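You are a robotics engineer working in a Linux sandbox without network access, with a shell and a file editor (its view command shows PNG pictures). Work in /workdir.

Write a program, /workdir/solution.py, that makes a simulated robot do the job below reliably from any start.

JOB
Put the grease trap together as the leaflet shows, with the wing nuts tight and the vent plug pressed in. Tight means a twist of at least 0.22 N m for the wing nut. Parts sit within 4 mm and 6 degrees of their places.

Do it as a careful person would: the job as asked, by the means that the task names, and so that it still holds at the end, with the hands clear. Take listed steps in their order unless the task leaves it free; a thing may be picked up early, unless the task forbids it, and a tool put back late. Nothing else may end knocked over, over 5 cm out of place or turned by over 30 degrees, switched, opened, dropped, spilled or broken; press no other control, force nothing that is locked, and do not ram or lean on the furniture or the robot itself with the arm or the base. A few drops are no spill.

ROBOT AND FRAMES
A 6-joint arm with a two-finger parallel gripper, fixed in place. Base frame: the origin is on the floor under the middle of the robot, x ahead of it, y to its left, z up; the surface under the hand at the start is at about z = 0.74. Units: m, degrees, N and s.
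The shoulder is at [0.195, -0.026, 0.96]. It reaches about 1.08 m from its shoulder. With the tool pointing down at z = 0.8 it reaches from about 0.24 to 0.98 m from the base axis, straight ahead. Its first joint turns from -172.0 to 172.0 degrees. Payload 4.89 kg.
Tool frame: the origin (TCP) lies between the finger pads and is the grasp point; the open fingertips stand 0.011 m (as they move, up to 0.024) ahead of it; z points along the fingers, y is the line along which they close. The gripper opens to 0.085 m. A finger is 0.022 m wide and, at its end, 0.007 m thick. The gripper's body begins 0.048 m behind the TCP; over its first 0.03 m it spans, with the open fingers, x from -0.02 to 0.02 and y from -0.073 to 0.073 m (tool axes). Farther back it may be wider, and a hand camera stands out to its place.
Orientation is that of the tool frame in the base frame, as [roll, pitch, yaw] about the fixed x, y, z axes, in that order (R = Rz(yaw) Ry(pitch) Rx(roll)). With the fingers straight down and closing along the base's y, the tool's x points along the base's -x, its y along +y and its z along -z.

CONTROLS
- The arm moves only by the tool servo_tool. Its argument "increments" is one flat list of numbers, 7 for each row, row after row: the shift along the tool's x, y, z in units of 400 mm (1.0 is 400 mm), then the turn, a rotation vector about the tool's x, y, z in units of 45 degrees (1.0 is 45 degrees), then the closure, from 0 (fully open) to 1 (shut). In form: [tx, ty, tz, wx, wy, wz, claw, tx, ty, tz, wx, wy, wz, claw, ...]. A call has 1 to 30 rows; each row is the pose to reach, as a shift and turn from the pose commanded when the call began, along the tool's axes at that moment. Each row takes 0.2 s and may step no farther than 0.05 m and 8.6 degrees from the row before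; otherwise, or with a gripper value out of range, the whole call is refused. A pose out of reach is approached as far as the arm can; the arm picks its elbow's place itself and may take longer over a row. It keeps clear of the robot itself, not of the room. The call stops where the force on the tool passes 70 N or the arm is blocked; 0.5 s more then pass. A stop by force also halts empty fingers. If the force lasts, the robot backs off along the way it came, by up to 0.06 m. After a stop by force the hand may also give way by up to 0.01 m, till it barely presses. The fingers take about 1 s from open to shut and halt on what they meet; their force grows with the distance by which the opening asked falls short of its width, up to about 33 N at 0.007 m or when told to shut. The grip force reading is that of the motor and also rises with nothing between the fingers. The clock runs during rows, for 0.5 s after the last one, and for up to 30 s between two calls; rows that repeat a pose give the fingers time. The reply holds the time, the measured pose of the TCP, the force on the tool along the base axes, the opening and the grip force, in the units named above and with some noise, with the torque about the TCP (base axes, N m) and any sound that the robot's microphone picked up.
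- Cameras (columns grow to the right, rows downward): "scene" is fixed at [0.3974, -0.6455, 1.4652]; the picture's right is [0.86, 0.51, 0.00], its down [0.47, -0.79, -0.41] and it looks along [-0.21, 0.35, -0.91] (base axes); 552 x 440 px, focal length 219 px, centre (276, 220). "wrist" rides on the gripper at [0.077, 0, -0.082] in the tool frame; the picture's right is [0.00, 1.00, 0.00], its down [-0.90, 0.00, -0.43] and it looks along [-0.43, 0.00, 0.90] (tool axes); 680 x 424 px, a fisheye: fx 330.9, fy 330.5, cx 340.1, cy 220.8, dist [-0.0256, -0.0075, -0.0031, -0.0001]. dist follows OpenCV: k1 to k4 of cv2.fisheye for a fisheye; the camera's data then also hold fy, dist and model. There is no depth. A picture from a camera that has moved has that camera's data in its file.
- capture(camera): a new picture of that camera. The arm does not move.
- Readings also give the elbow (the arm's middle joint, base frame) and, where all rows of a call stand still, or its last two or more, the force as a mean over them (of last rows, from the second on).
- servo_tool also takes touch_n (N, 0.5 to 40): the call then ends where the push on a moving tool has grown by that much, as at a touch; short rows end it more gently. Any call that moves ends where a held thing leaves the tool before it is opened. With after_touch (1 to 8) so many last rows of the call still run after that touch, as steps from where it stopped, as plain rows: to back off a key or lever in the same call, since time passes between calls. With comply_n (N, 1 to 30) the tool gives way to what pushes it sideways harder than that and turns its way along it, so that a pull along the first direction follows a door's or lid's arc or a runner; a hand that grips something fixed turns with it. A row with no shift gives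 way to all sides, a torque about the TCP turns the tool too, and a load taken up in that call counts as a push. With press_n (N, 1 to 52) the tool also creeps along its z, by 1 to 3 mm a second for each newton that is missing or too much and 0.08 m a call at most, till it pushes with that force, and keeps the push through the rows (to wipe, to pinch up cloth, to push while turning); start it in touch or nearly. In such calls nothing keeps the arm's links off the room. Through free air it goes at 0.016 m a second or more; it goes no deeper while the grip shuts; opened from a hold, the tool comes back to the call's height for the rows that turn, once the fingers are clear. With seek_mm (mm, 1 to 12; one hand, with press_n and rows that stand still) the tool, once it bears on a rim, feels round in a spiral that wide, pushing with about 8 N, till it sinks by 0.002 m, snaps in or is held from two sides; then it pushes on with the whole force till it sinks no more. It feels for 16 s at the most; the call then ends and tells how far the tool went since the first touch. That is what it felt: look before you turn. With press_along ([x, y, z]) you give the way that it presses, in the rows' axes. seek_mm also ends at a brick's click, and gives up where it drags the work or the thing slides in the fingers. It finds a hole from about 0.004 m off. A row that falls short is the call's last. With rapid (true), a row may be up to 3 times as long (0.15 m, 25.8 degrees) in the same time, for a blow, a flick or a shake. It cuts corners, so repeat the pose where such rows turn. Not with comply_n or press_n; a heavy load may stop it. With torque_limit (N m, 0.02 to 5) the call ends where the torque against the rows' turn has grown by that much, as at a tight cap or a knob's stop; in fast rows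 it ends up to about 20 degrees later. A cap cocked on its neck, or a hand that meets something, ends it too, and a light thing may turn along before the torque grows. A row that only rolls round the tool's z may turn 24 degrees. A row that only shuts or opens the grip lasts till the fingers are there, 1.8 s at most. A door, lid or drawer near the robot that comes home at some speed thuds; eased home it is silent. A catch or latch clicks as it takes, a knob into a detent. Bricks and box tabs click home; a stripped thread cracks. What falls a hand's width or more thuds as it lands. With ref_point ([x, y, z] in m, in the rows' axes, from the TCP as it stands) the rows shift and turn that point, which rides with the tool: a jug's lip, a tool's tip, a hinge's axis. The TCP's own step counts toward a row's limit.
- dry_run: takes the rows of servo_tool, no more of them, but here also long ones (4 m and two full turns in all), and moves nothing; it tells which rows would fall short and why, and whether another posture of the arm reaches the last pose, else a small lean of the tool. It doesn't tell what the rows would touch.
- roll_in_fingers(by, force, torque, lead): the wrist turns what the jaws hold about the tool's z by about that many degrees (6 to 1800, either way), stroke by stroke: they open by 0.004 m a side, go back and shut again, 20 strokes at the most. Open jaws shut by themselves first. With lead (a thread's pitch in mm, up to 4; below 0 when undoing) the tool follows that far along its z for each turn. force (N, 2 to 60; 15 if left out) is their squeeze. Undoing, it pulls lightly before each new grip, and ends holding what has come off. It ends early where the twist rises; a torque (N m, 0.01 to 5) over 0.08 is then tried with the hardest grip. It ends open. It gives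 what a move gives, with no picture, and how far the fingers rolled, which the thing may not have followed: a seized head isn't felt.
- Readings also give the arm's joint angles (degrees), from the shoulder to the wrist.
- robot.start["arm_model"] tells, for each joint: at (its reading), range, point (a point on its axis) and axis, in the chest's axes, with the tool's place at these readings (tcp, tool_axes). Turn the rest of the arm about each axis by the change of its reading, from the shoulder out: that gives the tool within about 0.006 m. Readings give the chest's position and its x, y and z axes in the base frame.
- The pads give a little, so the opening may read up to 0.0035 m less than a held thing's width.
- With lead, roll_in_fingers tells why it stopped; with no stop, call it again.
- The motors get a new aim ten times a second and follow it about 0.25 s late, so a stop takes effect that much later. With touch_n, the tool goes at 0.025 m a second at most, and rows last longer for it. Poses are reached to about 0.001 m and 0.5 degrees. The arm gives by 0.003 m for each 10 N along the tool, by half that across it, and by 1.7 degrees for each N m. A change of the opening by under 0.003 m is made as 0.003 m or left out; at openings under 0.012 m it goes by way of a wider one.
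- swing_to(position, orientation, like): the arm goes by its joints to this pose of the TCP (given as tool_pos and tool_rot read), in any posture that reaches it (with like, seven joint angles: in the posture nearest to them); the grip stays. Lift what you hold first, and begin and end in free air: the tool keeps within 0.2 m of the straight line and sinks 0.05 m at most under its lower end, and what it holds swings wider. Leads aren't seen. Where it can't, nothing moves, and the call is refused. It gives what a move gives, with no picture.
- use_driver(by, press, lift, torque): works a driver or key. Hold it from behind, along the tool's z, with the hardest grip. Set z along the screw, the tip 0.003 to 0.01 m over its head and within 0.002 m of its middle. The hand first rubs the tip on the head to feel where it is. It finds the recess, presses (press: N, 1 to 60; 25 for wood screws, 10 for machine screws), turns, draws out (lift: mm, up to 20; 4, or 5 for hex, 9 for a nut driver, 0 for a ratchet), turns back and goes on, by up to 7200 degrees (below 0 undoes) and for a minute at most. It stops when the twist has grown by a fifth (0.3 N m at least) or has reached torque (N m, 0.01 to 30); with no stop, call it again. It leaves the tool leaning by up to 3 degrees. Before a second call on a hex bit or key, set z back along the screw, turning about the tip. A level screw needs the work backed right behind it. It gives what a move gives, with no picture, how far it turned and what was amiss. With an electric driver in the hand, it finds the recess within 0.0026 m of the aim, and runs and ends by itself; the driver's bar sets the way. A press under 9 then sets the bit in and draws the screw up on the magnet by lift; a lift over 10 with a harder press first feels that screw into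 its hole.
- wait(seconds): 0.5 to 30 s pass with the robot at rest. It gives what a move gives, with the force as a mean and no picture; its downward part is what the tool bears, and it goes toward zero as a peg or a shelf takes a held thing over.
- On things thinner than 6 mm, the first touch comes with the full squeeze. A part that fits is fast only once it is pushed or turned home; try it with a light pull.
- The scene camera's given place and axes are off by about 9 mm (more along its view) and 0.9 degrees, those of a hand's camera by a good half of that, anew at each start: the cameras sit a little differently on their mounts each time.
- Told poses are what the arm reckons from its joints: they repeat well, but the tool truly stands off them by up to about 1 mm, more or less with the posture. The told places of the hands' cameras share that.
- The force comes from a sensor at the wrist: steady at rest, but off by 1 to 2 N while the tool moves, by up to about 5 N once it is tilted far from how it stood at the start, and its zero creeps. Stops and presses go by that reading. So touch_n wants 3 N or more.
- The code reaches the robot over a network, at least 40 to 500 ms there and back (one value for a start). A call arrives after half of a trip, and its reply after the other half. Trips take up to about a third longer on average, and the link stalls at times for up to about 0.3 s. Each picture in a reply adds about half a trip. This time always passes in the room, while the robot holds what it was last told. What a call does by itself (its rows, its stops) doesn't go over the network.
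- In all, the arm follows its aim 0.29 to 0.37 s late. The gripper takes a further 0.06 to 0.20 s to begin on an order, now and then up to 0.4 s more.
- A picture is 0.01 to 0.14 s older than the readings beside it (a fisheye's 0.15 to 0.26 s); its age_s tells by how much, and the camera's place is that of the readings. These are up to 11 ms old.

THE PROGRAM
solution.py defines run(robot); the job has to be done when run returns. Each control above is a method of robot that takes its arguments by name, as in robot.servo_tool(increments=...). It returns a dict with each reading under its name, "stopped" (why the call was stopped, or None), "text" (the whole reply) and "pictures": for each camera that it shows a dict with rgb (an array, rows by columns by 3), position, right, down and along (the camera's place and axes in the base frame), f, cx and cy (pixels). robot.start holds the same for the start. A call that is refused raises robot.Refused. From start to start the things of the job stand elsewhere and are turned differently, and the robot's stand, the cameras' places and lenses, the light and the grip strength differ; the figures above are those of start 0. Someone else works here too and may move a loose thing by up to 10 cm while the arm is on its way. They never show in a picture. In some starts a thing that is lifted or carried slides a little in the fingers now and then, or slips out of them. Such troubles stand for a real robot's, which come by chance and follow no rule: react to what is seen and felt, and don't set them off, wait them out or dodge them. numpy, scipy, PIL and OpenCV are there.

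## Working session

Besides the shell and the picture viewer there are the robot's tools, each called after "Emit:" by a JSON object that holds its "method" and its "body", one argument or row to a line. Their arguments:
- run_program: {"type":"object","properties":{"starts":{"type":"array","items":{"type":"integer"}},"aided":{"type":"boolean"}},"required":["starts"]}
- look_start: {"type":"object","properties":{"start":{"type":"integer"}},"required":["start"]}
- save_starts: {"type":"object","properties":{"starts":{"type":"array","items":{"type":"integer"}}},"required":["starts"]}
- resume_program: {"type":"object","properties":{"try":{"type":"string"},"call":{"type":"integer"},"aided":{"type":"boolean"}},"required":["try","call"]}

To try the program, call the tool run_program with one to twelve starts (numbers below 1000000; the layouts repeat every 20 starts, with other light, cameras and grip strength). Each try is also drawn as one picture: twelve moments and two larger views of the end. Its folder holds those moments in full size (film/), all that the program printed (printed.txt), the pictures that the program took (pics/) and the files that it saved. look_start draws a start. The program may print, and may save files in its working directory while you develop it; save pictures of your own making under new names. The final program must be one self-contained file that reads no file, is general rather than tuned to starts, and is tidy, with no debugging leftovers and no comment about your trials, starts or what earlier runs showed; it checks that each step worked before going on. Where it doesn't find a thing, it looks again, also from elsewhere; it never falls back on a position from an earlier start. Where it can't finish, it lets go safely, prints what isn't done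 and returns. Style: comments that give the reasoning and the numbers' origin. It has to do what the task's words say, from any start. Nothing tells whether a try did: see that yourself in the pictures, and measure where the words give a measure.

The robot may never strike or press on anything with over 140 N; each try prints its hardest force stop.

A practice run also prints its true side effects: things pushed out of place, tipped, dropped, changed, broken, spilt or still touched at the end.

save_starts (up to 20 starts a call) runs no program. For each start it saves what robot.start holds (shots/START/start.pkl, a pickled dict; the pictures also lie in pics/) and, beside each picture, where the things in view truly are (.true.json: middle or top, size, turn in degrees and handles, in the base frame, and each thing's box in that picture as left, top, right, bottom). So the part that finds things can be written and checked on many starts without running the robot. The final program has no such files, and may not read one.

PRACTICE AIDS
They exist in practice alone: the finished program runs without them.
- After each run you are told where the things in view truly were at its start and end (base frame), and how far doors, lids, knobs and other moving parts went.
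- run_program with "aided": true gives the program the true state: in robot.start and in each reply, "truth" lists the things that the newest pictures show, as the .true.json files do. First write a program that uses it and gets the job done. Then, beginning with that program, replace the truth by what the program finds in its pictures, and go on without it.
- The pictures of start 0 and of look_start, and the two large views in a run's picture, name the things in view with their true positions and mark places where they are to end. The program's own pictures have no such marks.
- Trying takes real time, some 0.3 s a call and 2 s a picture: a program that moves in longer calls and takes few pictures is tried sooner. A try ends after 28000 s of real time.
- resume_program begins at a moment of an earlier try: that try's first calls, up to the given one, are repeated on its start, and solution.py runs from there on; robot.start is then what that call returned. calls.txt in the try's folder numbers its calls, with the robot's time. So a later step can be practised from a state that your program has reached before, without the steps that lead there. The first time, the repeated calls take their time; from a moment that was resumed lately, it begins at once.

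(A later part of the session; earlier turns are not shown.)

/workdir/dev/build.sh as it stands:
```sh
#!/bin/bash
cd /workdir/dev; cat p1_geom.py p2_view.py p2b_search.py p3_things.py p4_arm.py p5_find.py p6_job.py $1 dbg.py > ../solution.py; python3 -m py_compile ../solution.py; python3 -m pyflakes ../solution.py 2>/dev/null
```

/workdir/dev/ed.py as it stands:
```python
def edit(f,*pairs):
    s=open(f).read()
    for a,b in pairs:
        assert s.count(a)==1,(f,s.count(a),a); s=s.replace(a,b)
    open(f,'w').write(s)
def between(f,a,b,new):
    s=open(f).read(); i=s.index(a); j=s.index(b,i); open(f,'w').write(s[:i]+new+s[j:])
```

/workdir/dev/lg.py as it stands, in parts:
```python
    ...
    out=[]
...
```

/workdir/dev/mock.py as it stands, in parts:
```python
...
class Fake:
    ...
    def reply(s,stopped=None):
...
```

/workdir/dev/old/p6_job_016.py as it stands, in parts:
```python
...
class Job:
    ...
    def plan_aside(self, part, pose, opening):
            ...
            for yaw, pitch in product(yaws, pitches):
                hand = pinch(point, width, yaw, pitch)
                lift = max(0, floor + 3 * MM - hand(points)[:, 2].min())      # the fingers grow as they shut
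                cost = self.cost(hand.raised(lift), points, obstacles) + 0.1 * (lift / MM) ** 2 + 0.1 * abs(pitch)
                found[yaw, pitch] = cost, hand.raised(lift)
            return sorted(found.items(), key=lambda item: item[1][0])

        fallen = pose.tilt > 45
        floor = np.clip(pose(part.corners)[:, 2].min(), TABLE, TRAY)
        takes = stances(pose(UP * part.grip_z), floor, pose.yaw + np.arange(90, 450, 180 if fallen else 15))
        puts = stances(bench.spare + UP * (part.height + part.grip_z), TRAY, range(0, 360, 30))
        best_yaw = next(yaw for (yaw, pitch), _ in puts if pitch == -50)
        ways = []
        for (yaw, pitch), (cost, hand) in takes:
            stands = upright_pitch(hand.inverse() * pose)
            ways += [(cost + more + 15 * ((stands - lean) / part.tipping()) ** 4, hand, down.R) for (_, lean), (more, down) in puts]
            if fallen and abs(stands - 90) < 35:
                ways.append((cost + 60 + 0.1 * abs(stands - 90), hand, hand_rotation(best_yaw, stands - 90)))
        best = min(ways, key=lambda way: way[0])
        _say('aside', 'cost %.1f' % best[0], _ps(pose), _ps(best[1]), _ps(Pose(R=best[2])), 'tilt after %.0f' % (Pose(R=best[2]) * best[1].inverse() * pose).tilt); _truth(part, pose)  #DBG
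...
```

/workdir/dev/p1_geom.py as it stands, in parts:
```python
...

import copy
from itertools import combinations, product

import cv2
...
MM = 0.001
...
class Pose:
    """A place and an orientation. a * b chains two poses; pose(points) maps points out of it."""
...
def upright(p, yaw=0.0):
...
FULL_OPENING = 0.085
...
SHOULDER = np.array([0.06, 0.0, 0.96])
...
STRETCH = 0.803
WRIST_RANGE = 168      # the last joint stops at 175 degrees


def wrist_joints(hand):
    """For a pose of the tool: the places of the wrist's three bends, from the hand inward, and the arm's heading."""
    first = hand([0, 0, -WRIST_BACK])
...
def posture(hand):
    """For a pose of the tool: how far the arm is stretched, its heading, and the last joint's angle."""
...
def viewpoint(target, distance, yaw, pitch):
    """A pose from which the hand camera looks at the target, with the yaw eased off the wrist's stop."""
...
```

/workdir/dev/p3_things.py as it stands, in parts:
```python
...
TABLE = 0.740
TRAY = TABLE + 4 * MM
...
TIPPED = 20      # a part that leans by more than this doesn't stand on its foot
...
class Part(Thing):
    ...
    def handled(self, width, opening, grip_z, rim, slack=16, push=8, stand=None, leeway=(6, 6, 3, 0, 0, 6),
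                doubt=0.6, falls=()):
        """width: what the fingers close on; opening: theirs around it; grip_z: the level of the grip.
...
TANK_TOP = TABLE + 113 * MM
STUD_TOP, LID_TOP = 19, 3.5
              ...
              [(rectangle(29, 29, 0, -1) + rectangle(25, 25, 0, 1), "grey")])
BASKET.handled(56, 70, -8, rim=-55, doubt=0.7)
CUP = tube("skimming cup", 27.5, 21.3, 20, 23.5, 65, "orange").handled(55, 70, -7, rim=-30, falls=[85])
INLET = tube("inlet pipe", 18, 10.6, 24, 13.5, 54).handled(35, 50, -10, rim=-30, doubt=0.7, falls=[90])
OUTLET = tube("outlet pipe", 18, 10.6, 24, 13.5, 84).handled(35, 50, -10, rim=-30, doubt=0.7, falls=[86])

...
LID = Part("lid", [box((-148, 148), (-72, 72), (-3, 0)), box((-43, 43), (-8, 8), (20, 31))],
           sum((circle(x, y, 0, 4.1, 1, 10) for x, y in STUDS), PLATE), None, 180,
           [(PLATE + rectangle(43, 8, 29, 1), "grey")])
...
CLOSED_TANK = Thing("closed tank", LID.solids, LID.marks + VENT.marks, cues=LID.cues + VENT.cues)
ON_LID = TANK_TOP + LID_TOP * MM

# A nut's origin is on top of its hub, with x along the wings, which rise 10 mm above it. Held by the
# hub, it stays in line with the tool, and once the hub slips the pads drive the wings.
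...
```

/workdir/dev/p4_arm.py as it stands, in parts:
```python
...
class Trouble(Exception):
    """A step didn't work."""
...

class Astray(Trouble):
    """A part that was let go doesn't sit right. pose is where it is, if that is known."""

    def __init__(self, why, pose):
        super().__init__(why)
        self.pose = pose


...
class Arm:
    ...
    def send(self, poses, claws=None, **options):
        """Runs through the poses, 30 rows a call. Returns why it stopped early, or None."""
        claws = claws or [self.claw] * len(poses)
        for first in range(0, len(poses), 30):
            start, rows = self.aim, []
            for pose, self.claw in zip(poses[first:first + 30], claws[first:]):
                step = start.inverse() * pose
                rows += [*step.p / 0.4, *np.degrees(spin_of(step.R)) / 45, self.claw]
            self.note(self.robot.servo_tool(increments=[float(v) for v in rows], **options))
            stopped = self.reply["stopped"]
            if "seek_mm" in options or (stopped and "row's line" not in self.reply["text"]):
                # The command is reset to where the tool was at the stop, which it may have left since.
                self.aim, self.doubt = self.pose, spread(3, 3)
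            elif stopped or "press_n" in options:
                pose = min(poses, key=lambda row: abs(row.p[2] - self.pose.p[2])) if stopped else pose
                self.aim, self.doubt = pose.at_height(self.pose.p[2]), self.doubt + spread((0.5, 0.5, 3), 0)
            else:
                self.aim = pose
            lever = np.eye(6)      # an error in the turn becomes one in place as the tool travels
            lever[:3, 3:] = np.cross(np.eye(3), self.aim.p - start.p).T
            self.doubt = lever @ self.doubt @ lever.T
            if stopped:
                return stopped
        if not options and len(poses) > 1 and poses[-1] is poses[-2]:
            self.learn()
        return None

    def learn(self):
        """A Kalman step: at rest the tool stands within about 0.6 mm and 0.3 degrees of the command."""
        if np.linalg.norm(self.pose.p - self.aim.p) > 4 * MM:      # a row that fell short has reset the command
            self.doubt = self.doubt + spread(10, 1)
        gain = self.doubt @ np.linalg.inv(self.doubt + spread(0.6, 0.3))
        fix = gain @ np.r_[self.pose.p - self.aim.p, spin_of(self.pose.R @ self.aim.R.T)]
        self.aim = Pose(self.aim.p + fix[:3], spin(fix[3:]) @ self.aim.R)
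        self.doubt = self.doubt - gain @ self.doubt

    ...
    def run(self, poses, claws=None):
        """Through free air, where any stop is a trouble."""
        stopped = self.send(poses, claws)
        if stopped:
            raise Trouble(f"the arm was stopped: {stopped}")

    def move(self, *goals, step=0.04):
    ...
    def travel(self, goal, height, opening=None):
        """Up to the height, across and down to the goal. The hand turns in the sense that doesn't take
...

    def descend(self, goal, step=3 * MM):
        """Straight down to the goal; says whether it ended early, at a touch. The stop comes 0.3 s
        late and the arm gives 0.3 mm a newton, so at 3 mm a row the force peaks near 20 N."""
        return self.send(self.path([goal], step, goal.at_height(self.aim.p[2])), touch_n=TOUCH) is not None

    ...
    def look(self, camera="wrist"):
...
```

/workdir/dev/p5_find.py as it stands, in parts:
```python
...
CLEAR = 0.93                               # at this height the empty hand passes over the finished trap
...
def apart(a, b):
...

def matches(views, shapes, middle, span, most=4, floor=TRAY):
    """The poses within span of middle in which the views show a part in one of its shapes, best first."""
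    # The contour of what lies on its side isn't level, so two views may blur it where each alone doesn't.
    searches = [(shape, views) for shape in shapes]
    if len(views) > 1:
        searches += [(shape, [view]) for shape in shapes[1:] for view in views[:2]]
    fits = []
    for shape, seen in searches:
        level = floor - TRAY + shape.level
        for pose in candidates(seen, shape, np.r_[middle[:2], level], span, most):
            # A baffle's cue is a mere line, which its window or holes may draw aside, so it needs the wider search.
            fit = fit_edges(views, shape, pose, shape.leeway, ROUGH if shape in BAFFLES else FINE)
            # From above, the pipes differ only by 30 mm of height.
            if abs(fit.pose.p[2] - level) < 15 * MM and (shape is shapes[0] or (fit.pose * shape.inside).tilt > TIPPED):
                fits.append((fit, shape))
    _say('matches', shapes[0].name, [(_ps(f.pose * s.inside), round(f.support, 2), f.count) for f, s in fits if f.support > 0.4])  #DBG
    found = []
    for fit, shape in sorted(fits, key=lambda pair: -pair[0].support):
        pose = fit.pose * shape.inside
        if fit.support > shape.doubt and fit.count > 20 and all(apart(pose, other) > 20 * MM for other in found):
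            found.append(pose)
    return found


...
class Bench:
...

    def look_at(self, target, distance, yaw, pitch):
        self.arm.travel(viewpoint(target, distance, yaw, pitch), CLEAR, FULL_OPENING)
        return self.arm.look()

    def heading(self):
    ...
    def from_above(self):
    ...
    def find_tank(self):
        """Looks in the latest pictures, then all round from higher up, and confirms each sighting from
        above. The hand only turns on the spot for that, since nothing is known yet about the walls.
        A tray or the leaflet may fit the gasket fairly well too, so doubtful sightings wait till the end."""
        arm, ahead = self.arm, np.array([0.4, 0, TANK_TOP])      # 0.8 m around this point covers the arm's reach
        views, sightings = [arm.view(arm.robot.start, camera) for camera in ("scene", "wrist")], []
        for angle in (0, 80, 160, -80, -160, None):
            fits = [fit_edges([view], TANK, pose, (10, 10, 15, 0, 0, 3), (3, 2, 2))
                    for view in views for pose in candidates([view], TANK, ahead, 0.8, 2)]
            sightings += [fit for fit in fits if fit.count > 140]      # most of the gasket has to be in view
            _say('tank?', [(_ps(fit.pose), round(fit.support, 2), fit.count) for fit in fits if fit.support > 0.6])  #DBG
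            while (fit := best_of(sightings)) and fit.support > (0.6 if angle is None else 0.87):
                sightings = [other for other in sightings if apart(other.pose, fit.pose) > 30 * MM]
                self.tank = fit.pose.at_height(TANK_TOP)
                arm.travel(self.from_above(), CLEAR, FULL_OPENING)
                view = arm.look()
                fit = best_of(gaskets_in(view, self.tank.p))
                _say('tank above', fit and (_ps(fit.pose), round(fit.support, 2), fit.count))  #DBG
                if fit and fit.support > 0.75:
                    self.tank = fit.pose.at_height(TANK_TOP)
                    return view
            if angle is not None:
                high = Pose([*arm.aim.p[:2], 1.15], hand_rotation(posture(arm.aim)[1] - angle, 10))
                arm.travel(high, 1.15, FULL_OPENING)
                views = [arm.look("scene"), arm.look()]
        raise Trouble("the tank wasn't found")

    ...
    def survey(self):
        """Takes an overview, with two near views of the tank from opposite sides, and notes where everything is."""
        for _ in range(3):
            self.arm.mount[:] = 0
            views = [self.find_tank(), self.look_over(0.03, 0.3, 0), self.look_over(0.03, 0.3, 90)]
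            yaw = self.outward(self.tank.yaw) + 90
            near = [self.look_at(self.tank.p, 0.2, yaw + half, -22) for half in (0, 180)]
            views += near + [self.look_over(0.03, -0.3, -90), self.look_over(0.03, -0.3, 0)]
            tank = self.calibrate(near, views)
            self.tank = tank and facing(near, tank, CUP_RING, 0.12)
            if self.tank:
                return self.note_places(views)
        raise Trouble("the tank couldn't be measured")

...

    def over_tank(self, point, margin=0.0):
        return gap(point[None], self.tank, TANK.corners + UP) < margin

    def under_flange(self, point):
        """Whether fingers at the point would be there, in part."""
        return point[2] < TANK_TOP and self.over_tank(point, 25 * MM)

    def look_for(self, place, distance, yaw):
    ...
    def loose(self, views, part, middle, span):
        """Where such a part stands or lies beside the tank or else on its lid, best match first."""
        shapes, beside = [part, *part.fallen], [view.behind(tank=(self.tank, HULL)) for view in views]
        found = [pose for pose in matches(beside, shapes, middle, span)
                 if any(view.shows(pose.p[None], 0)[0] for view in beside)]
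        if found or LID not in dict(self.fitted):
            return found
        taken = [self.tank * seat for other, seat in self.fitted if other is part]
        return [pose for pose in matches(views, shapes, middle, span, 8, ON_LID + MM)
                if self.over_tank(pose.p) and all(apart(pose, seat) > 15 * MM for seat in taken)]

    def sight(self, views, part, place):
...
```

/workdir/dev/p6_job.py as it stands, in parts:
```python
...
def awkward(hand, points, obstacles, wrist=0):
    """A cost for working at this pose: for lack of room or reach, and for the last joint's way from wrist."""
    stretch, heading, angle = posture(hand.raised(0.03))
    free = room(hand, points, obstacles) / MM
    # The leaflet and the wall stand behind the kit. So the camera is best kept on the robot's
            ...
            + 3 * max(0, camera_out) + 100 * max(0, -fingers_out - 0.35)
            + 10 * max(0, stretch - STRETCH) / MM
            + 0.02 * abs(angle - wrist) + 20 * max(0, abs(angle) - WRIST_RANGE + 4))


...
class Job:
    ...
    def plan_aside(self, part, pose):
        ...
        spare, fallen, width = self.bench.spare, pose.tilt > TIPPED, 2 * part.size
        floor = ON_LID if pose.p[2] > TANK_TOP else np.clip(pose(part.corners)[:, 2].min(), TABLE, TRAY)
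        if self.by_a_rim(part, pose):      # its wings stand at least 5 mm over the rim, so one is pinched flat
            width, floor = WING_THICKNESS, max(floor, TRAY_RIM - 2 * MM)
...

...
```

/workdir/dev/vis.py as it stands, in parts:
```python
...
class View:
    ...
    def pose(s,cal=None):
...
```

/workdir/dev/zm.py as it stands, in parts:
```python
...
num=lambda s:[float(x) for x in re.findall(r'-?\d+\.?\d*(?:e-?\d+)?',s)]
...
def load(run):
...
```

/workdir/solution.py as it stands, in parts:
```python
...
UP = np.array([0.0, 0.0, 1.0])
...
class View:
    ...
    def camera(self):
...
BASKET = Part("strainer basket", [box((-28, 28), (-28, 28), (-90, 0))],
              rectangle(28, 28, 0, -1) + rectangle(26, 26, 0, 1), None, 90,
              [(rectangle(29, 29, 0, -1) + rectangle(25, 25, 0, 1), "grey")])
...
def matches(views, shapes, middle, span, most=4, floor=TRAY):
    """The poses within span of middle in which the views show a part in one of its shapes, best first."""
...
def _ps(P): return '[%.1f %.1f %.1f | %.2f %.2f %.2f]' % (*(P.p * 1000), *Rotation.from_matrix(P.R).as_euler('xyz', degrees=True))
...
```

```bash
cd /workdir/dev; for f in p?_*.py p2b_search.py; do cp $f old/${f%.py}_028.py; done; python3 - <<'EOF'
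from ed import *
edit('p1_geom.py',
("WRIST_RANGE = 168      # the last joint stops at 175 degrees\n",
"""WRIST_RANGE = 168        # the last joint stops at 175 degrees
# The scene camera's mast stands 0.22 m from the first joint's axis, on the right. Beyond
# this heading the forearm meets it, unless the arm is stretched enough to keep the elbow outside it.
MAST_HEADING, MAST_STRETCH = -106, 0.72
"""))
edit('p4_arm.py',
('''class Astray(Trouble):''','''class Stopped(Trouble):
    """A move through free air ended early."""


class Astray(Trouble):'''),
('''            stopped = self.reply["stopped"]
''','''            stopped = self.reply["stopped"] or self.reply.get("out of reach, approached as far as the arm can")
'''),
('''        if np.linalg.norm(self.pose.p - self.aim.p) > 4 * MM:      # a row that fell short has reset the command
            self.doubt''','''        if np.linalg.norm(self.pose.p - self.aim.p) > 4 * MM:      # then the estimate was worse than it seemed
            self.doubt'''),
('raise Trouble(f"the arm was stopped','raise Stopped(f"the arm was stopped'),
('''    def descend(self, goal''','''    def swing_off_mast(self):
        """If the arm starts by the mast, it leaves by its first joint alone, in arcs of 5 degrees."""
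        for _ in range(int(np.ceil((MAST_HEADING + 5 - posture(self.aim)[1]) / 5))):
            self.move(upright(SHOULDER, 5) * Pose(-SHOULDER) * self.aim)

    def descend(self, goal'''))
edit('p5_find.py',
('''        self.arm.travel(viewpoint(target, distance, yaw, pitch), CLEAR, FULL_OPENING)
        return self.arm.look()
''','''        return self.look_from(viewpoint(target, distance, yaw, pitch))
'''),
('''    def look_at(self, target''','''    def look_from(self, hand):
        with suppress(Stopped):      # then the picture is taken from as near as the arm got
            self.arm.travel(hand, CLEAR, FULL_OPENING)
        return self.arm.look()

    def look_at(self, target'''),
('''                arm.travel(self.from_above(), CLEAR, FULL_OPENING)
                view = arm.look()
''','''                view = self.look_from(self.from_above())
'''),
('''                arm.travel(high, 1.15, FULL_OPENING)
                views = [arm.look("scene"), arm.look()]
''','''                views = [self.look_from(high), arm.look("scene")]
'''),
('''        for _ in range(3):
            self.arm.mount[:] = 0
''','''        self.arm.swing_off_mast()
        for _ in range(3):
            self.arm.mount[:] = 0
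'''))
edit('p1_geom.py',("import copy\n","import copy\nfrom contextlib import suppress\n"))
edit('p6_job.py',
("            + 10 * max(0, stretch - STRETCH) / MM\n","            + 10 * max(0, stretch - STRETCH) / MM + 100 * (heading < MAST_HEADING and stretch < MAST_STRETCH)\n"))
EOF
./build.sh; grep -n 'tank? \|tank above' ../runs/0[12]*/calls.log | cut -d: -f1 | uniq -c | awk '$1>2' | head
```

```text
      3 ../runs/016_start58/calls.log
      6 ../runs/018_start70/calls.log
      3 ../runs/020_start207/calls.log
      6 ../runs/021_start113/calls.log
      3 ../runs/024_start305/calls.log
      8 ../runs/026_start120/calls.log
```

```bash
cd /workdir/dev; python3 - <<'EOF'
from ed import *
edit('p3_things.py',
("BASKET.handled(56, 70, -8, rim=-55, doubt=0.7)","BASKET.handled(56, 70, -8, rim=-55, doubt=0.7, falls=[90])"),
("rim=-30, falls=[85])","rim=-30, falls=[62, 85, 108])"),
("doubt=0.7, falls=[90])","doubt=0.7, falls=[50, 70, 90, 110])"),
("doubt=0.7, falls=[86])","doubt=0.7, falls=[48, 67, 86, 105])"))
EOF
./build.sh; cat > t53.py <<'EOF'
from zm import *
from solution import *
import time
said=[]
S._say=lambda *a:said.append(a)
for run,ns,part,p in [('028_start240',(183,187),CUP,(323,-641,842)),('028_start244',(223,227),CUP,(623,-266,839)),('028_start245',(1542,1546),OUTLET,(533,-102,863)),('028_start247',(526,530),OUTLET,(748,-229,844)),
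  ('028_start240',(183,187),OUTLET,(323,-641,842)),('028_start244',(223,227),INLET,(623,-266,839)),('028_start245',(1542,1546),INLET,(533,-102,863)),('028_start247',(526,530),INLET,(748,-229,844))]:
    tank=load(run)[2]; vs=[view(run,n) for n in ns]
    print(run,part.name,p)
    for fl in -10,-25,-40:
        said.clear(); t=time.time()
        r=matches(vs,[part,*part.fallen],np.array(p)/1e3,0.13,3,TANK_TOP+fl*MM)
        print('  ',fl,'%.1fs'%(time.time()-t),[S._ps(x*Pose(-UP*part.height/2)) for x in r[:2]],sorted([(float(x[1]),x[2]) for x in said[0][2]])[::-1][:4])
EOF
python3 t53.py; grep -n 'capture\|matches strainer\|TROUBLE' ../runs/028_start244/calls.log | sed -n '/TROUBLE/,$p' | head -30 | cut -c1-200
```

```text
028_start240 skimming cup (323, -641, 842)
   -10 0.4s [] []
   -25 0.3s [] [(0.55, 229)]
   -40 0.3s [] []
028_start244 skimming cup (623, -266, 839)
   -10 0.4s [] [(0.41, 219)]
   -25 0.4s [] [(0.57, 225), (0.48, 227), (0.47, 225)]
   -40 0.4s ['[623.6 -264.7 833.0 | 76.34 0.22 174.76]'] [(0.6, 221), (0.6, 221), (0.56, 225)]
028_start245 outlet pipe (533, -102, 863)
   -10 0.3s [] [(0.53, 322), (0.48, 320), (0.41, 322)]
   -25 0.3s [] [(0.58, 314), (0.58, 314), (0.49, 313), (0.47, 323)]
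   -40 0.3s [] [(0.51, 322), (0.45, 322), (0.41, 323), (0.41, 323)]
028_start247 outlet pipe (748, -229, 844)
   -10 0.3s [] [(0.51, 324), (0.49, 322), (0.47, 322), (0.44, 320)]
   -25 0.3s ['[630.4 -214.2 845.4 | 91.55 0.07 -26.76]'] [(0.62, 314), (0.55, 328), (0.52, 318), (0.52, 318)]
   -40 0.3s [] [(0.55, 328), (0.55, 322), (0.53, 323), (0.48, 322)]
028_start240 outlet pipe (323, -641, 842)
   -10 0.3s ['[396.8 -610.4 859.4 | 83.08 0.02 42.53]'] [(0.61, 326), (0.57, 332), (0.45, 322), (0.45, 311)]
   -25 0.3s ['[383.5 -585.5 840.4 | 88.53 0.07 -136.26]'] [(0.63, 326), (0.63, 325), (0.57, 330), (0.56, 330)]
   -40 0.3s ['[382.7 -587.6 834.8 | 90.38 0.10 -135.59]'] [(0.62, 328), (0.58, 327), (0.53, 323), (0.53, 323)]
028_start244 inlet pipe (623, -266, 839)
   -10 0.3s [] [(0.51, 263), (0.51, 261), (0.49, 253), (0.45, 256)]
   -25 0.3s [] [(0.57, 257), (0.46, 262), (0.46, 262), (0.46, 258)]
   -40 0.3s [] [(0.48, 258), (0.45, 262), (0.44, 265), (0.41, 266)]
028_start245 inlet pipe (533, -102, 863)
   -10 0.3s [] [(0.55, 266), (0.54, 256), (0.47, 260), (0.47, 258)]
   -25 0.3s [] [(0.57, 262), (0.54, 260), (0.54, 260), (0.52, 258)]
   -40 0.3s [] [(0.53, 260), (0.5, 260), (0.47, 262), (0.44, 249)]
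028_start247 inlet pipe (748, -229, 844)
   -10 0.3s [] [(0.58, 262), (0.53, 252), (0.51, 264), (0.46, 265)]
   -25 0.3s ['[629.7 -184.8 842.0 | 82.73 -0.45 64.62]'] [(0.64, 264), (0.59, 262), (0.56, 257), (0.56, 249)]
   -40 0.3s ['[633.2 -198.0 834.0 | 75.53 0.32 160.10]', '[630.2 -183.7 832.4 | 87.09 -0.04 69.87]'] [(0.7, 247), (0.7, 247), (0.6, 266), (0.59, 260)]
164:# TROUBLE the arm was stopped: the held thing left the tool
173:# TROUBLE the strainer basket isn't seated
177:105 capture wrist real401 
178:# matches strainer basket []
180:107 capture wrist real407 
181:# matches strainer basket []
183:109 capture wrist real412 
185:111 capture wrist real417 
186:# matches strainer basket []
188:113 capture wrist real424 
190:115 capture wrist real429 
191:# matches strainer basket [('[451.1 -410.6 824.8 | 0.00 0.00 3.07]', (0.42), 216)]
193:117 capture wrist real434 
195:119 capture wrist real439 
196:# matches strainer basket []
198:121 capture wrist real444 
200:123 capture wrist real448 
201:# matches strainer basket [('[175.3 -258.4 834.1 | 0.00 0.00 89.67]', (0.5), 108)]
203:125 capture wrist real453 
205:127 capture wrist real458 
206:# matches strainer basket []
208:129 capture wrist real464 
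210:131 capture wrist real468 
211:# matches strainer basket []
213:133 capture wrist real474 
215:135 capture wrist real479 
216:# matches strainer basket [('[442.8 -425.1 828.4 | 0.00 0.00 2.46]', (0.47), 216)]
218:137 capture wrist real485 
220:139 capture wrist real490 
221:# matches strainer basket []Traceback (most recent call last):
  File "<stdin>", line 2, in <module>
  File "/workdir/dev/ed.py", line 4, in edit
    assert s.count(a)==1,(f,s.count(a),a); s=s.replace(a,b)
           ^^^^^^^^^^^^^
AssertionError: ('p3_things.py', 2, 'doubt=0.7, falls=[90])')
```

```bash
cd /workdir/dev; python3 - <<'EOF'
from ed import *
edit('p3_things.py',
("rim=-30, falls=[85])","rim=-30, falls=[62, 85, 108])"),
("doubt=0.7, falls=[90])","doubt=0.7, falls=[50, 70, 90, 110])"),
("doubt=0.7, falls=[86])","doubt=0.7, falls=[48, 67, 86, 105])"),
("BASKET.handled(56, 70, -8, rim=-55, doubt=0.7)","BASKET.handled(56, 70, -8, rim=-55, doubt=0.7, falls=[90])"))
EOF
./build.sh; python3 t53.py
```

```text
028_start240 skimming cup (323, -641, 842)
   -10 1.0s [] []
   -25 0.9s [] [(0.55, 229), (0.55, 229)]
   -40 0.9s ['[322.9 -640.9 843.1 | 109.76 -0.06 23.26]'] [(0.88, 225), (0.88, 225), (0.55, 228), (0.47, 227)]
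028_start244 skimming cup (623, -266, 839)
   -10 1.0s [] [(0.41, 219)]
   -25 0.9s [] [(0.57, 225), (0.48, 227), (0.47, 225), (0.45, 215)]
   -40 0.9s ['[623.4 -266.4 837.7 | 62.25 -0.00 174.73]'] [(0.75, 215), (0.74, 216), (0.61, 214), (0.6, 221)]
028_start245 outlet pipe (533, -102, 863)
   -10 1.2s ['[532.4 -103.1 863.0 | 68.15 0.08 -96.89]'] [(0.81, 330), (0.55, 315), (0.53, 322), (0.5, 317)]
   -25 1.2s [] [(0.58, 314), (0.58, 314), (0.49, 326), (0.49, 313)]
   -40 1.2s [] [(0.52, 319), (0.52, 319), (0.51, 322), (0.49, 315)]
028_start247 outlet pipe (748, -229, 844)
   -10 1.2s [] [(0.52, 320), (0.51, 324), (0.49, 322), (0.49, 274)]
   -25 1.2s ['[744.5 -233.7 850.3 | 61.01 0.23 173.66]', '[630.4 -214.2 845.4 | 91.55 0.07 -26.76]'] [(0.68, 309), (0.68, 309), (0.62, 314), (0.55, 328)]
   -40 1.2s ['[746.8 -230.3 844.5 | 49.49 -0.07 178.17]', '[629.7 -213.7 839.9 | 102.06 0.03 -28.13]'] [(0.88, 285), (0.62, 317), (0.55, 328), (0.55, 327)]
028_start240 outlet pipe (323, -641, 842)
   -10 1.2s ['[396.8 -610.4 859.4 | 83.08 0.02 42.53]'] [(0.61, 326), (0.57, 332), (0.54, 317), (0.54, 317)]
   -25 1.2s ['[383.5 -585.5 840.4 | 88.53 0.07 -136.26]'] [(0.63, 326), (0.63, 325), (0.57, 330), (0.56, 330)]
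   -40 1.2s ['[382.7 -587.6 834.8 | 90.38 0.10 -135.59]'] [(0.62, 328), (0.58, 327), (0.54, 317), (0.53, 323)]
028_start244 inlet pipe (623, -266, 839)
   -10 1.1s [] [(0.51, 263), (0.51, 261), (0.49, 253), (0.45, 256)]
   -25 1.1s [] [(0.57, 257), (0.5, 251), (0.5, 251), (0.5, 251)]
   -40 1.1s [] [(0.48, 258), (0.47, 247), (0.45, 262), (0.45, 256)]
028_start245 inlet pipe (533, -102, 863)
   -10 1.1s [] [(0.57, 268), (0.57, 266), (0.55, 266), (0.54, 256)]
   -25 1.1s [] [(0.59, 268), (0.57, 262), (0.56, 264), (0.54, 266)]
   -40 1.1s [] [(0.59, 267), (0.56, 264), (0.56, 264), (0.56, 253)]
028_start247 inlet pipe (748, -229, 844)
   -10 1.1s ['[745.8 -219.7 858.2 | 58.45 0.88 173.40]'] [(0.79, 242), (0.58, 262), (0.55, 256), (0.54, 252)]
   -25 1.1s ['[746.0 -221.0 856.4 | 60.22 -0.14 173.41]', '[629.7 -184.8 842.0 | 82.73 -0.45 64.62]'] [(0.77, 239), (0.64, 264), (0.63, 255), (0.59, 262)]
   -40 1.1s ['[633.2 -198.0 834.0 | 75.53 0.32 160.10]', '[644.7 -155.0 835.7 | 111.19 -0.02 -121.80]'] [(0.7, 247), (0.7, 247), (0.66, 257), (0.6, 266)]
```

```bash
cd /workdir/dev; python3 - <<'EOF'
from ed import *
edit('p5_find.py',
('''def matches(views, shapes, middle, span, most=4, floor=TRAY):
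    """The poses within span of middle in which the views show a part in one of its shapes, best first."""
''','''def matches(views, shapes, middle, span, most=4, floors=(TRAY,), clutter=0.0):
    """The poses within span of middle in which the views show a part in one of its shapes, best first.
    floors: the levels on which it may rest. clutter: how much support other edges may lend it by chance."""
'''),
("    for shape, seen in searches:\n","    for (shape, seen), floor in product(searches, floors):\n"),
('''        if fit.support > shape.doubt and fit.count > 20 and all(apart(pose, other) > 20 * MM for other in found):
''','''        new = all(apart(pose, other) > 20 * MM for other in found)
        if new and fit.support > shape.doubt + clutter and fit.count > 20:
'''),
('''        """Whether fingers at the point would be there, in part."""
        return point[2] < TANK_TOP and self.over_tank(point, 25 * MM)
''','''        """Whether fingers at the point would be there, in part. What lies in the tank lies higher."""
        return point[2] < TANK_TOP - 45 * MM and self.over_tank(point, 25 * MM)
'''),
('''        """Where such a part stands or lies beside the tank or else on its lid, best match first."""''',
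'''        """Where such a part stands or lies beside the tank or else on top of it, best match first."""'''),
('''        if found or LID not in dict(self.fitted):
            return found
        taken = [self.tank * seat for other, seat in self.fitted if other is part]
        return [pose for pose in matches(views, shapes, middle, span, 8, ON_LID + MM)
                if self.over_tank(pose.p) and all(apart(pose, seat) > 15 * MM for seat in taken)]
''','''        if found or not part.fallen:
            return found
        if self.closed():
            taken = [self.tank * seat for other, seat in self.fitted if other is part]
            return [pose for pose in matches(views, shapes, middle, span, 8, [ON_LID + MM])
                    if self.over_tank(pose.p) and all(apart(pose, seat) > 15 * MM for seat in taken)]
        floors = TANK_TOP - np.array([0, 12, 25, 38]) * MM      # from the flange down to inside a ring
        return [pose for pose in matches(views, shapes, middle, span, 4, floors, 0.12)
                if self.over_tank(pose.p, 20 * MM) and pose.tilt > TIPPED]
'''),
('''    def over_tank(self, point''','''    def closed(self):
        return LID in dict(self.fitted)

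    def over_tank(self, point'''))
edit('p6_job.py',
('''        floor = ON_LID if pose.p[2] > TANK_TOP else np.clip(pose(part.corners)[:, 2].min(), TABLE, TRAY)
''','''        floor = np.clip(pose(part.corners)[:, 2].min(), TABLE, TRAY)
        if pose.p[2] > TANK_TOP - 45 * MM and self.bench.over_tank(pose.p):
            floor = ON_LID if self.bench.closed() else BAFFLE_TOPS
'''))
edit('p3_things.py',("ON_LID = TANK_TOP + LID_TOP * MM\n","ON_LID = TANK_TOP + LID_TOP * MM\nBAFFLE_TOPS = TANK_TOP - 8.5 * MM\n"))
EOF
./build.sh; python3 t51.py; for r in 240 241; do grep -A14 "pipe isn't seated" ../runs/028_start$r/calls.log | cut -c1-170;  grep -B3 "pipe isn't seated" ../runs/028_start$r/calls.log | grep feel; done
```

```text
027_start121 (175, 177) [] 6.0s [np.float64(0.54), np.float64(0.45), np.float64(0.42), np.float64(0.41), np.float64(0.41)]
027_start121 (183, 185) ['[325.9 -540.1 826.5 | 123.91 0.47 132.21]', '[335.8 -617.5 879.4 | 48.74 -0.05 -35.29]', '[426.3 -676.1 844.5 | 81.81 -0.03 42.51]', '[354.4 -596.1 853.5 | 120.26 -0.22 131.33]'] 9.7s [np.float64(0.54), np.float64(0.52), np.float64(0.5), np.float64(0.46), np.float64(0.44)]
027_start121 (195, 197) ['[408.9 -812.6 760.3 | 89.22 0.39 52.25]'] 2.2s [np.float64(0.93), np.float64(0.93), np.float64(0.93), np.float64(0.82), np.float64(0.82)]
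027_start121 (203, 205) ['[407.6 -812.0 756.6 | 98.85 0.48 55.09]', '[368.5 -784.5 773.1 | 48.82 -0.05 -142.98]'] 2.1s [np.float64(0.81), np.float64(0.81), np.float64(0.63), np.float64(0.6), np.float64(0.59)]
027_start121 (215, 217) ['[409.5 -811.5 766.3 | 76.42 -0.29 55.27]', '[681.4 -666.6 766.7 | 110.34 0.01 119.68]'] 1.9s [np.float64(0.81), np.float64(0.81), np.float64(0.76), np.float64(0.76), np.float64(0.6)]
027_start140 (219,) ['[156.5 -693.3 751.2 | 71.57 -28.19 101.87]'] 0.4s [np.float64(0.75), np.float64(0.73), np.float64(0.7), np.float64(0.69), np.float64(0.42)]
027_start140 (219, 221) ['[156.1 -693.5 753.7 | 90.71 -25.64 111.11]'] 1.5s [np.float64(0.81), np.float64(0.79), np.float64(0.76), np.float64(0.76), np.float64(0.74)]
027_start140 (347, 349) ['[535.1 -487.2 754.3 | 47.48 3.56 -131.61]'] 1.6s [np.float64(0.88), np.float64(0.88), np.float64(0.88), np.float64(0.88), np.float64(0.87)]
027_start140 (339, 341) ['[535.1 -486.3 753.0 | 42.10 -2.37 -131.50]'] 3.4s [np.float64(0.97), np.float64(0.97), np.float64(0.97), np.float64(0.96), np.float64(0.95)]
027_start140 (355, 357) ['[535.0 -487.0 754.7 | 46.00 4.13 -132.07]'] 1.6s [np.float64(0.83), np.float64(0.82), np.float64(0.82), np.float64(0.66), np.float64(0.6)]
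027_start124 (277, 279) ['[541.7 -77.3 752.1 | 95.56 -21.74 17.08]', '[594.0 -8.8 749.0 | 101.23 -17.37 125.49]'] 1.7s [np.float64(0.86), np.float64(0.84), np.float64(0.84), np.float64(0.83), np.float64(0.77)]
027_start124 (342, 344) ['[542.2 -77.4 751.6 | 98.27 -19.69 15.74]'] 1.7s [np.float64(0.84), np.float64(0.83), np.float64(0.83), np.float64(0.82), np.float64(0.82)]
027_start140 (205, 207) ['[352.3 -459.1 752.5 | 0.00 0.00 45.26]'] 1.8s [np.float64(0.73), np.float64(0.58), np.float64(0.56), np.float64(0.55), np.float64(0.54)]
027_start140 (223, 225) ['[487.6 -440.1 755.7 | 0.00 0.00 46.41]', '[575.1 -521.9 756.1 | 0.00 0.00 46.82]', '[531.5 -481.0 755.8 | 0.00 0.00 45.13]'] 1.9s [np.float64(0.85), np.float64(0.85), np.float64(0.68), np.float64(0.57), np.float64(0.56)]
# TROUBLE the outlet pipe isn't seated
206 t489.3 r1  p[0.2811, -0.701, 1.0004] [179.8, -0.1, 43.2] F[0.35, 0.17, -0.87] M-0.04 w0.0255 g0.0 j53.7 
# plan outlet pipe cost 31.5 tilt 0 j6 54
207 t494.5 r17  p[0.2626, -0.681, 0.9649] [-180.0, -0.1, 133.2] F[0.18, -0.15, -0.15] M-0.01 w0.0853 g0.1 j-37.5 
208 capture wrist real609 
# matches outlet pipe [('[235.1 -779.7 752.1 | 88.31 0.02 136.25]', (0.48), 161), ('[257.5 -762.3 755.0 | 92.51 0.10 129.73]', (0.46), 104), ('[213.0 -780.1 754.7 | 95.16
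209 t498.9 r17  p[0.2851, -0.6972, 0.9197] [-179.7, 0.0, 43.1] F[0.15, 0.42, 0.18] M0.0 w0.0853 g0.0 j54.3 
210 capture wrist real613 
# matches outlet pipe [('[235.7 -781.0 746.6 | 94.62 0.16 135.32]', (0.48), 220), ('[235.7 -781.0 746.6 | 94.62 0.16 135.32]', (0.48), 220), ('[256.6 -761.3 750.8 | 97.13
211 t503.4 r17  p[0.6407, -0.5339, 1.0882] [-179.9, -5.0, 115.0] F[0.08, -0.07, 0.14] M-0.02 w0.0853 g0.0 j12.3 
212 capture wrist real617 
213 t507.6 r17  p[0.6424, -0.5305, 1.0881] [179.9, -5.2, -155.0] F[0.43, -0.4, -0.24] M-0.04 w0.0853 g0.1 j-75.5 
214 capture wrist real622 
# matches outlet pipe [('[583.8 -453.5 760.0 | 89.26 0.06 15.84]', (0.4), 326), ('[563.6 -442.5 761.0 | 86.24 0.00 -80.71]', (0.41), 326), ('[739.1 -357.5 774.0 | 82.31 0
215 t513.5 r21  p[0.0971, -0.7873, 1.0885] [179.8, -5.0, 115.2] F[0.34, -0.29, 0.03] M-0.02 w0.0853 g0.0 j-31.4 
# feel outlet pipe -6.2
# TROUBLE the inlet pipe isn't seated
263 t743.8 r1  p[0.4583, -0.6967, 1.0001] [179.9, 0.1, 133.3] F[1.5, -0.99, -0.15] M0.0 w0.026 g0.0 j-23.2 
# plan inlet pipe cost 47.7 tilt 0 j6 -23
264 t749.5 r17  p[0.4876, -0.6687, 0.9621] [-179.9, 0.1, 43.6] F[0.88, -0.75, 0.09] M0.03 w0.0853 g0.0 j69.3 
265 capture wrist real860 
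# matches inlet pipe [('[595.2 -718.5 749.5 | 99.96 0.12 113.26]', (0.42), 128)]
266 t754.3 r17  p[0.4461, -0.6831, 0.9169] [179.9, 0.0, 133.4] F[1.39, -1.19, 0.17] M0.03 w0.0853 g0.0 j-23.7 
267 capture wrist real865 
# matches inlet pipe [('[595.2 -718.5 749.5 | 99.96 0.12 113.26]', (0.42), 128)]
268 t758.9 r15  p[0.6687, -0.5106, 1.0881] [179.8, -4.9, 118.0] F[0.94, -0.63, -0.36] M0.01 w0.0853 g0.0 j11.9 
269 capture wrist real869 
270 t763.5 r17  p[0.6703, -0.5073, 1.0884] [179.9, -5.0, -152.0] F[0.74, -0.96, -0.01] M0.01 w0.0853 g0.0 j-75.9 
271 capture wrist real874 
# matches inlet pipe [('[539.1 -375.1 754.0 | 102.16 0.51 -13.84]', (0.5), 197), ('[643.0 -665.9 752.0 | 112.28 -0.84 -148.03]', (0.44), 265), ('[761.2 -742.8 753.2 | 94.
272 t770.0 r21  p[0.1388, -0.7913, 1.088] [180.0, -4.9, 118.0] F[1.32, -0.78, 0.3] M0.03 w0.0853 g0.1 j-31.2 
# feel inlet pipe -6.1
```

```bash
cd /workdir/dev; cat > t54.py <<'EOF'
from zm import *
from solution import *
import time
S._say=lambda *a:said.append(a)
# every pair of overview pictures in the searches of a few runs: what is found on the open tank, with support and count
import re
for run,part in [('027_start121',INLET),('028_start240',OUTLET),('028_start241',INLET),('028_start247',OUTLET),('028_start245',OUTLET),('028_start240',CUP),('028_start244',CUP),('028_start244',BASKET)]:
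    log,_,tank,L=load(run); caps=[]; pairs=[]; trouble=False
    for l in L:
        if l.startswith('# TROUBLE'): trouble=True
        if 'capture wrist' in l: caps.append(int(l.split()[0]))
        if l.startswith('# matches '+part.name) and trouble and caps[-1]-caps[-2]==2 and tuple(caps[-2:]) not in pairs: pairs.append(tuple(caps[-2:]))
    print(run,part.name)
    for ns in pairs[-11:][:7] if run[-3:] in('121','247','245') else pairs[:7]:
        vs=[view(run,n) for n in ns]; said=[]
        r=matches(vs,[part,*part.fallen],tank.p,0.17,4,TANK_TOP-np.array([0,12,25,38])*MM,0.12)
        best=sorted(said[0][2],key=lambda x:-x[1])
        best=[b for b in best if abs(num(b[0])[3])>20][:2]
        print('  ',ns,'dist',[round(np.linalg.norm(v.camera.p-tank.p),2) for v in vs],[(b[0],float(b[1]),b[2]) for b in best])
EOF
python3 t54.py
```

```text
027_start121 inlet pipe
   (175, 177) dist [np.float64(0.25), np.float64(0.16)] [('[388.2 -550.7 897.7 | 49.58 0.01 38.41]', 0.63, 95), ('[296.4 -543.6 820.5 | 120.73 0.09 -88.81]', 0.61, 107)]
   (179, 181) dist [np.float64(0.45), np.float64(0.41)] [('[368.2 -588.9 851.7 | 47.91 0.27 143.59]', 0.82, 95), ('[368.2 -588.9 851.7 | 47.91 0.27 143.59]', 0.82, 95)]
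   (183, 185) dist [np.float64(0.45), np.float64(0.41)] [('[294.4 -568.6 869.7 | 48.73 -0.18 -46.73]', 0.92, 98), ('[294.4 -568.6 869.7 | 48.73 -0.18 -46.73]', 0.92, 98)]
   (187, 189) dist [np.float64(0.42), np.float64(0.37)] [('[425.8 -624.4 829.2 | 99.23 0.29 132.51]', 0.73, 239), ('[395.8 -613.2 857.5 | 97.31 -0.42 -131.43]', 0.67, 261)]
   (191, 193) dist [np.float64(0.41), np.float64(0.37)] [('[393.2 -669.2 861.5 | 84.81 -0.05 -46.06]', 0.68, 193), ('[258.3 -589.2 834.6 | 88.61 0.05 -47.76]', 0.65, 265)]
   (195, 197) dist [np.float64(0.33), np.float64(0.35)] [('[386.4 -659.2 830.9 | 97.58 0.06 -45.76]', 0.73, 264), ('[403.4 -619.8 829.0 | 86.80 0.02 -137.15]', 0.7, 265)]
   (199, 201) dist [np.float64(0.48), np.float64(0.42)] [('[314.9 -548.3 837.5 | 115.17 -0.04 -72.54]', 0.85, 96), ('[314.9 -548.3 837.5 | 115.17 -0.04 -72.54]', 0.85, 96)]
028_start240 outlet pipe
   (187, 189) dist [np.float64(0.33), np.float64(0.49)] [('[433.1 -635.2 843.3 | 79.94 0.02 42.12]', 0.66, 160), ('[433.1 -635.2 843.3 | 79.94 0.02 42.12]', 0.66, 160)]
   (208, 210) dist [np.float64(0.24), np.float64(0.15)] [('[390.7 -536.7 844.4 | 90.69 -0.08 133.34]', 0.52, 190), ('[348.6 -560.4 851.8 | 74.74 0.54 -127.50]', 0.48, 159)]
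   (212, 214) dist [np.float64(0.45), np.float64(0.4)] [('[389.6 -661.4 848.1 | 108.45 -0.02 -45.69]', 0.76, 144), ('[490.0 -602.1 858.4 | 89.83 -0.04 43.11]', 0.69, 221)]
   (216, 218) dist [np.float64(0.44), np.float64(0.4)] [('[332.0 -568.2 864.8 | 85.93 0.00 -135.43]', 0.71, 163), ('[344.7 -558.3 849.9 | 89.56 0.05 -140.60]', 0.69, 163)]
   (218, 220) dist [np.float64(0.4), np.float64(0.41)] [('[212.9 -670.5 860.2 | 89.95 0.09 -141.62]', 0.72, 116), ('[210.5 -676.5 881.4 | 74.23 -0.18 -137.15]', 0.71, 97)]
   (220, 222) dist [np.float64(0.41), np.float64(0.24)] [('[289.5 -651.4 847.0 | 103.51 -0.12 -146.85]', 0.41, 107), ('[328.0 -749.6 830.6 | 92.19 -0.14 50.29]', 0.41, 182)]
   (237, 239) dist [np.float64(0.41), np.float64(0.27)] [('[281.0 -771.8 868.2 | 88.11 -0.02 -48.35]', 0.65, 86), ('[273.4 -772.1 881.8 | 69.81 0.14 -55.39]', 0.54, 72)]
028_start241 inlet pipe
   (265, 267) dist [np.float64(0.24), np.float64(0.15)] [('[389.2 -531.5 884.6 | 72.56 -0.02 129.62]', 0.61, 127), ('[331.4 -549.3 862.3 | 54.78 0.26 94.14]', 0.59, 97)]
   (269, 271) dist [np.float64(0.44), np.float64(0.4)] [('[370.2 -588.9 851.0 | 48.14 0.22 142.62]', 0.87, 94), ('[370.2 -588.9 851.0 | 48.14 0.22 142.62]', 0.87, 94)]
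   (273, 275) dist [np.float64(0.44), np.float64(0.4)] [('[328.7 -539.0 825.3 | 120.26 0.36 132.05]', 0.86, 98), ('[328.7 -539.0 825.3 | 120.26 0.36 132.05]', 0.86, 98)]
   (275, 277) dist [np.float64(0.4), np.float64(0.37)] [('[268.2 -547.8 846.4 | 89.51 0.03 -130.25]', 0.62, 76), ('[277.3 -550.4 852.5 | 111.47 0.00 157.34]', 0.62, 68)]
   (277, 279) dist [np.float64(0.37), np.float64(0.21)] [('[268.2 -547.8 846.4 | 89.51 0.03 -130.25]', 0.62, 76), ('[277.3 -550.4 852.5 | 111.47 0.00 157.34]', 0.62, 68)]
   (295, 297) dist [np.float64(0.46), np.float64(0.31)] []
   (313, 315) dist [np.float64(0.46), np.float64(0.32)] [('[313.4 -778.8 855.7 | 92.71 0.03 -46.04]', 0.8, 71), ('[337.6 -796.6 830.0 | 92.00 0.09 -42.61]', 0.7, 116)]
028_start247 outlet pipe
   (482, 484) dist [np.float64(0.33), np.float64(0.25)] [('[715.6 -238.7 868.8 | 106.24 -0.00 -40.62]', 0.56, 133), ('[715.6 -238.7 868.8 | 106.24 -0.00 -40.62]', 0.56, 133)]
   (486, 488) dist [np.float64(0.44), np.float64(0.4)] [('[560.2 -181.0 872.9 | 87.55 0.03 -117.38]', 0.69, 164), ('[560.2 -181.0 872.9 | 87.55 0.03 -117.38]', 0.69, 164)]
   (490, 492) dist [np.float64(0.44), np.float64(0.4)] [('[723.6 -280.9 857.6 | 72.33 0.23 -26.49]', 0.78, 144), ('[723.6 -280.9 857.6 | 72.33 0.23 -26.49]', 0.78, 144)]
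   (494, 496) dist [np.float64(0.41), np.float64(0.36)] [('[633.4 -129.8 844.9 | 91.58 0.03 154.73]', 0.64, 329), ('[656.9 -141.0 842.9 | 92.42 0.07 154.18]', 0.64, 317)]
   (498, 500) dist [np.float64(0.41), np.float64(0.36)] [('[585.7 -237.8 831.9 | 92.10 0.03 -26.03]', 0.72, 328), ('[633.7 -134.9 835.8 | 86.14 -0.00 156.81]', 0.69, 322)]
   (502, 504) dist [np.float64(0.33), np.float64(0.35)] [('[747.9 -198.3 872.7 | 47.90 0.00 177.94]', 0.89, 314), ('[747.9 -198.3 872.7 | 47.90 0.00 177.94]', 0.89, 314)]
   (506, 508) dist [np.float64(0.47), np.float64(0.41)] [('[747.0 -195.2 872.4 | 68.28 0.01 -174.30]', 0.69, 140), ('[597.6 -114.7 862.9 | 98.50 0.11 155.91]', 0.67, 156)]
028_start245 outlet pipe
   (1498, 1500) dist [np.float64(0.52), np.float64(0.62)] []
   (1502, 1504) dist [np.float64(0.44), np.float64(0.4)] [('[483.8 -132.0 843.6 | 87.91 -0.01 -78.63]', 0.8, 134), ('[483.8 -132.0 843.6 | 87.91 -0.01 -78.63]', 0.8, 134)]
   (1506, 1508) dist [np.float64(0.44), np.float64(0.4)] [('[493.5 -89.3 871.5 | 69.51 -0.16 -98.74]', 0.81, 138), ('[493.5 -89.3 871.5 | 69.51 -0.16 -98.74]', 0.81, 138)]
   (1510, 1512) dist [np.float64(0.4), np.float64(0.36)] [('[496.5 -100.1 890.8 | 58.96 -0.45 -95.51]', 0.68, 313), ('[496.5 -100.1 890.8 | 58.96 -0.45 -95.51]', 0.68, 313)]
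   (1514, 1516) dist [np.float64(0.4), np.float64(0.36)] [('[494.1 -98.5 878.7 | 66.28 0.03 -95.83]', 0.82, 315), ('[494.1 -98.8 879.2 | 66.08 0.04 -95.68]', 0.8, 314)]
   (1518, 1520) dist [np.float64(0.32), np.float64(0.34)] [('[706.9 -67.6 840.5 | 82.65 0.00 173.29]', 0.62, 332), ('[496.3 -93.4 827.8 | 110.72 0.20 -101.78]', 0.6, 148)]
   (1522, 1524) dist [np.float64(0.47), np.float64(0.41)] [('[488.9 -123.9 855.0 | 101.16 -2.00 -64.23]', 0.7, 152), ('[488.9 -123.9 855.0 | 101.16 -2.00 -64.23]', 0.7, 152)]
028_start240 skimming cup
   (139, 141) dist [np.float64(0.23), np.float64(0.16)] []
   (143, 145) dist [np.float64(0.44), np.float64(0.4)] [('[311.0 -615.9 859.9 | 67.38 0.24 -154.38]', 0.68, 114), ('[311.0 -615.9 859.9 | 67.38 0.24 -154.38]', 0.68, 114)]
   (147, 149) dist [np.float64(0.44), np.float64(0.41)] [('[333.5 -671.1 847.1 | 73.35 -1.11 3.48]', 0.7, 112), ('[333.5 -671.1 847.1 | 73.35 -1.11 3.48]', 0.7, 112)]
   (151, 153) dist [np.float64(0.41), np.float64(0.36)] [('[332.1 -668.7 828.0 | 118.50 0.09 18.65]', 0.87, 150), ('[332.1 -668.7 828.0 | 118.50 0.09 18.65]', 0.87, 150)]
   (155, 157) dist [np.float64(0.41), np.float64(0.36)] [('[333.4 -667.3 831.2 | 116.01 -0.20 22.47]', 0.83, 205), ('[333.6 -667.9 831.3 | 113.27 -0.14 22.73]', 0.8, 207)]
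   (159, 161) dist [np.float64(0.33), np.float64(0.35)] [('[334.8 -668.9 831.3 | 109.44 -0.05 23.31]', 0.81, 226), ('[334.8 -668.9 831.4 | 109.48 0.04 23.43]', 0.81, 226)]
   (163, 165) dist [np.float64(0.47), np.float64(0.41)] [('[342.1 -598.4 880.2 | 99.10 0.86 -120.04]', 0.46, 46), ('[319.6 -604.9 855.9 | 97.50 0.60 -124.49]', 0.45, 49)]
028_start244 skimming cup
   (153, 155) dist [np.float64(0.33), np.float64(0.47)] [('[559.3 -343.9 863.5 | 89.60 0.12 -4.99]', 0.54, 115), ('[559.0 -343.8 854.4 | 89.90 0.13 -4.99]', 0.54, 116)]
   (179, 181) dist [np.float64(0.2), np.float64(0.17)] [('[625.0 -234.7 858.7 | 60.25 0.04 176.40]', 0.5, 215), ('[624.6 -254.9 844.9 | 114.18 -0.41 -5.63]', 0.49, 208)]
   (183, 185) dist [np.float64(0.44), np.float64(0.4)] [('[625.3 -236.6 853.4 | 63.08 -0.73 175.26]', 0.71, 90), ('[625.3 -236.6 853.4 | 63.08 -0.73 175.26]', 0.71, 90)]
   (187, 189) dist [np.float64(0.44), np.float64(0.4)] [('[632.4 -231.6 839.7 | 103.67 -0.39 159.94]', 0.61, 97), ('[632.4 -231.6 839.7 | 103.67 -0.39 159.94]', 0.61, 97)]
   (191, 193) dist [np.float64(0.4), np.float64(0.36)] [('[627.0 -238.8 851.4 | 61.68 2.50 176.82]', 0.71, 214), ('[627.0 -238.8 851.4 | 61.68 2.50 176.82]', 0.71, 214)]
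   (195, 197) dist [np.float64(0.4), np.float64(0.36)] [('[625.3 -237.4 855.5 | 90.42 -0.08 159.19]', 0.66, 160), ('[629.2 -237.5 848.7 | 91.46 0.32 159.11]', 0.66, 161)]
   (199, 201) dist [np.float64(0.32), np.float64(0.34)] [('[625.5 -235.8 850.4 | 65.81 -0.07 175.71]', 0.79, 229), ('[625.5 -235.8 850.4 | 65.81 -0.07 175.71]', 0.79, 229)]
028_start244 strainer basket
   (105, 107) dist [np.float64(0.22), np.float64(0.19)] [('[485.4 -289.9 859.6 | 87.82 -0.37 -4.58]', 0.42, 238), ('[492.8 -201.4 857.8 | 90.15 0.37 175.07]', 0.41, 237)]
   (109, 111) dist [np.float64(0.44), np.float64(0.4)] [('[694.8 -239.0 818.1 | 114.07 0.79 176.97]', 0.69, 144), ('[694.8 -239.0 818.1 | 114.07 0.79 176.97]', 0.69, 144)]
   (113, 115) dist [np.float64(0.44), np.float64(0.4)] [('[489.4 -220.2 830.0 | 94.30 4.55 174.15]', 0.87, 144), ('[491.5 -198.5 829.4 | 91.63 3.98 174.43]', 0.83, 144)]
   (117, 119) dist [np.float64(0.4), np.float64(0.36)] [('[482.7 -300.2 824.6 | 94.25 -2.87 -5.02]', 0.67, 254), ('[482.7 -300.2 824.6 | 94.25 -2.87 -5.02]', 0.67, 254)]
   (121, 123) dist [np.float64(0.4), np.float64(0.36)] [('[459.1 -306.8 884.8 | 90.78 -5.52 -4.73]', 0.56, 248), ('[486.7 -236.6 867.4 | 96.82 6.18 175.36]', 0.51, 248)]
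   (125, 127) dist [np.float64(0.32), np.float64(0.34)] [('[558.5 -224.4 853.7 | 93.27 0.80 176.09]', 0.75, 271), ('[630.6 -240.6 860.4 | 94.20 -2.01 176.36]', 0.71, 248)]
   (129, 131) dist [np.float64(0.47), np.float64(0.4)] [('[494.9 -294.9 858.9 | 92.85 -3.88 -7.19]', 0.69, 144), ('[494.9 -294.9 858.9 | 92.85 -3.88 -7.19]', 0.69, 144)]
```

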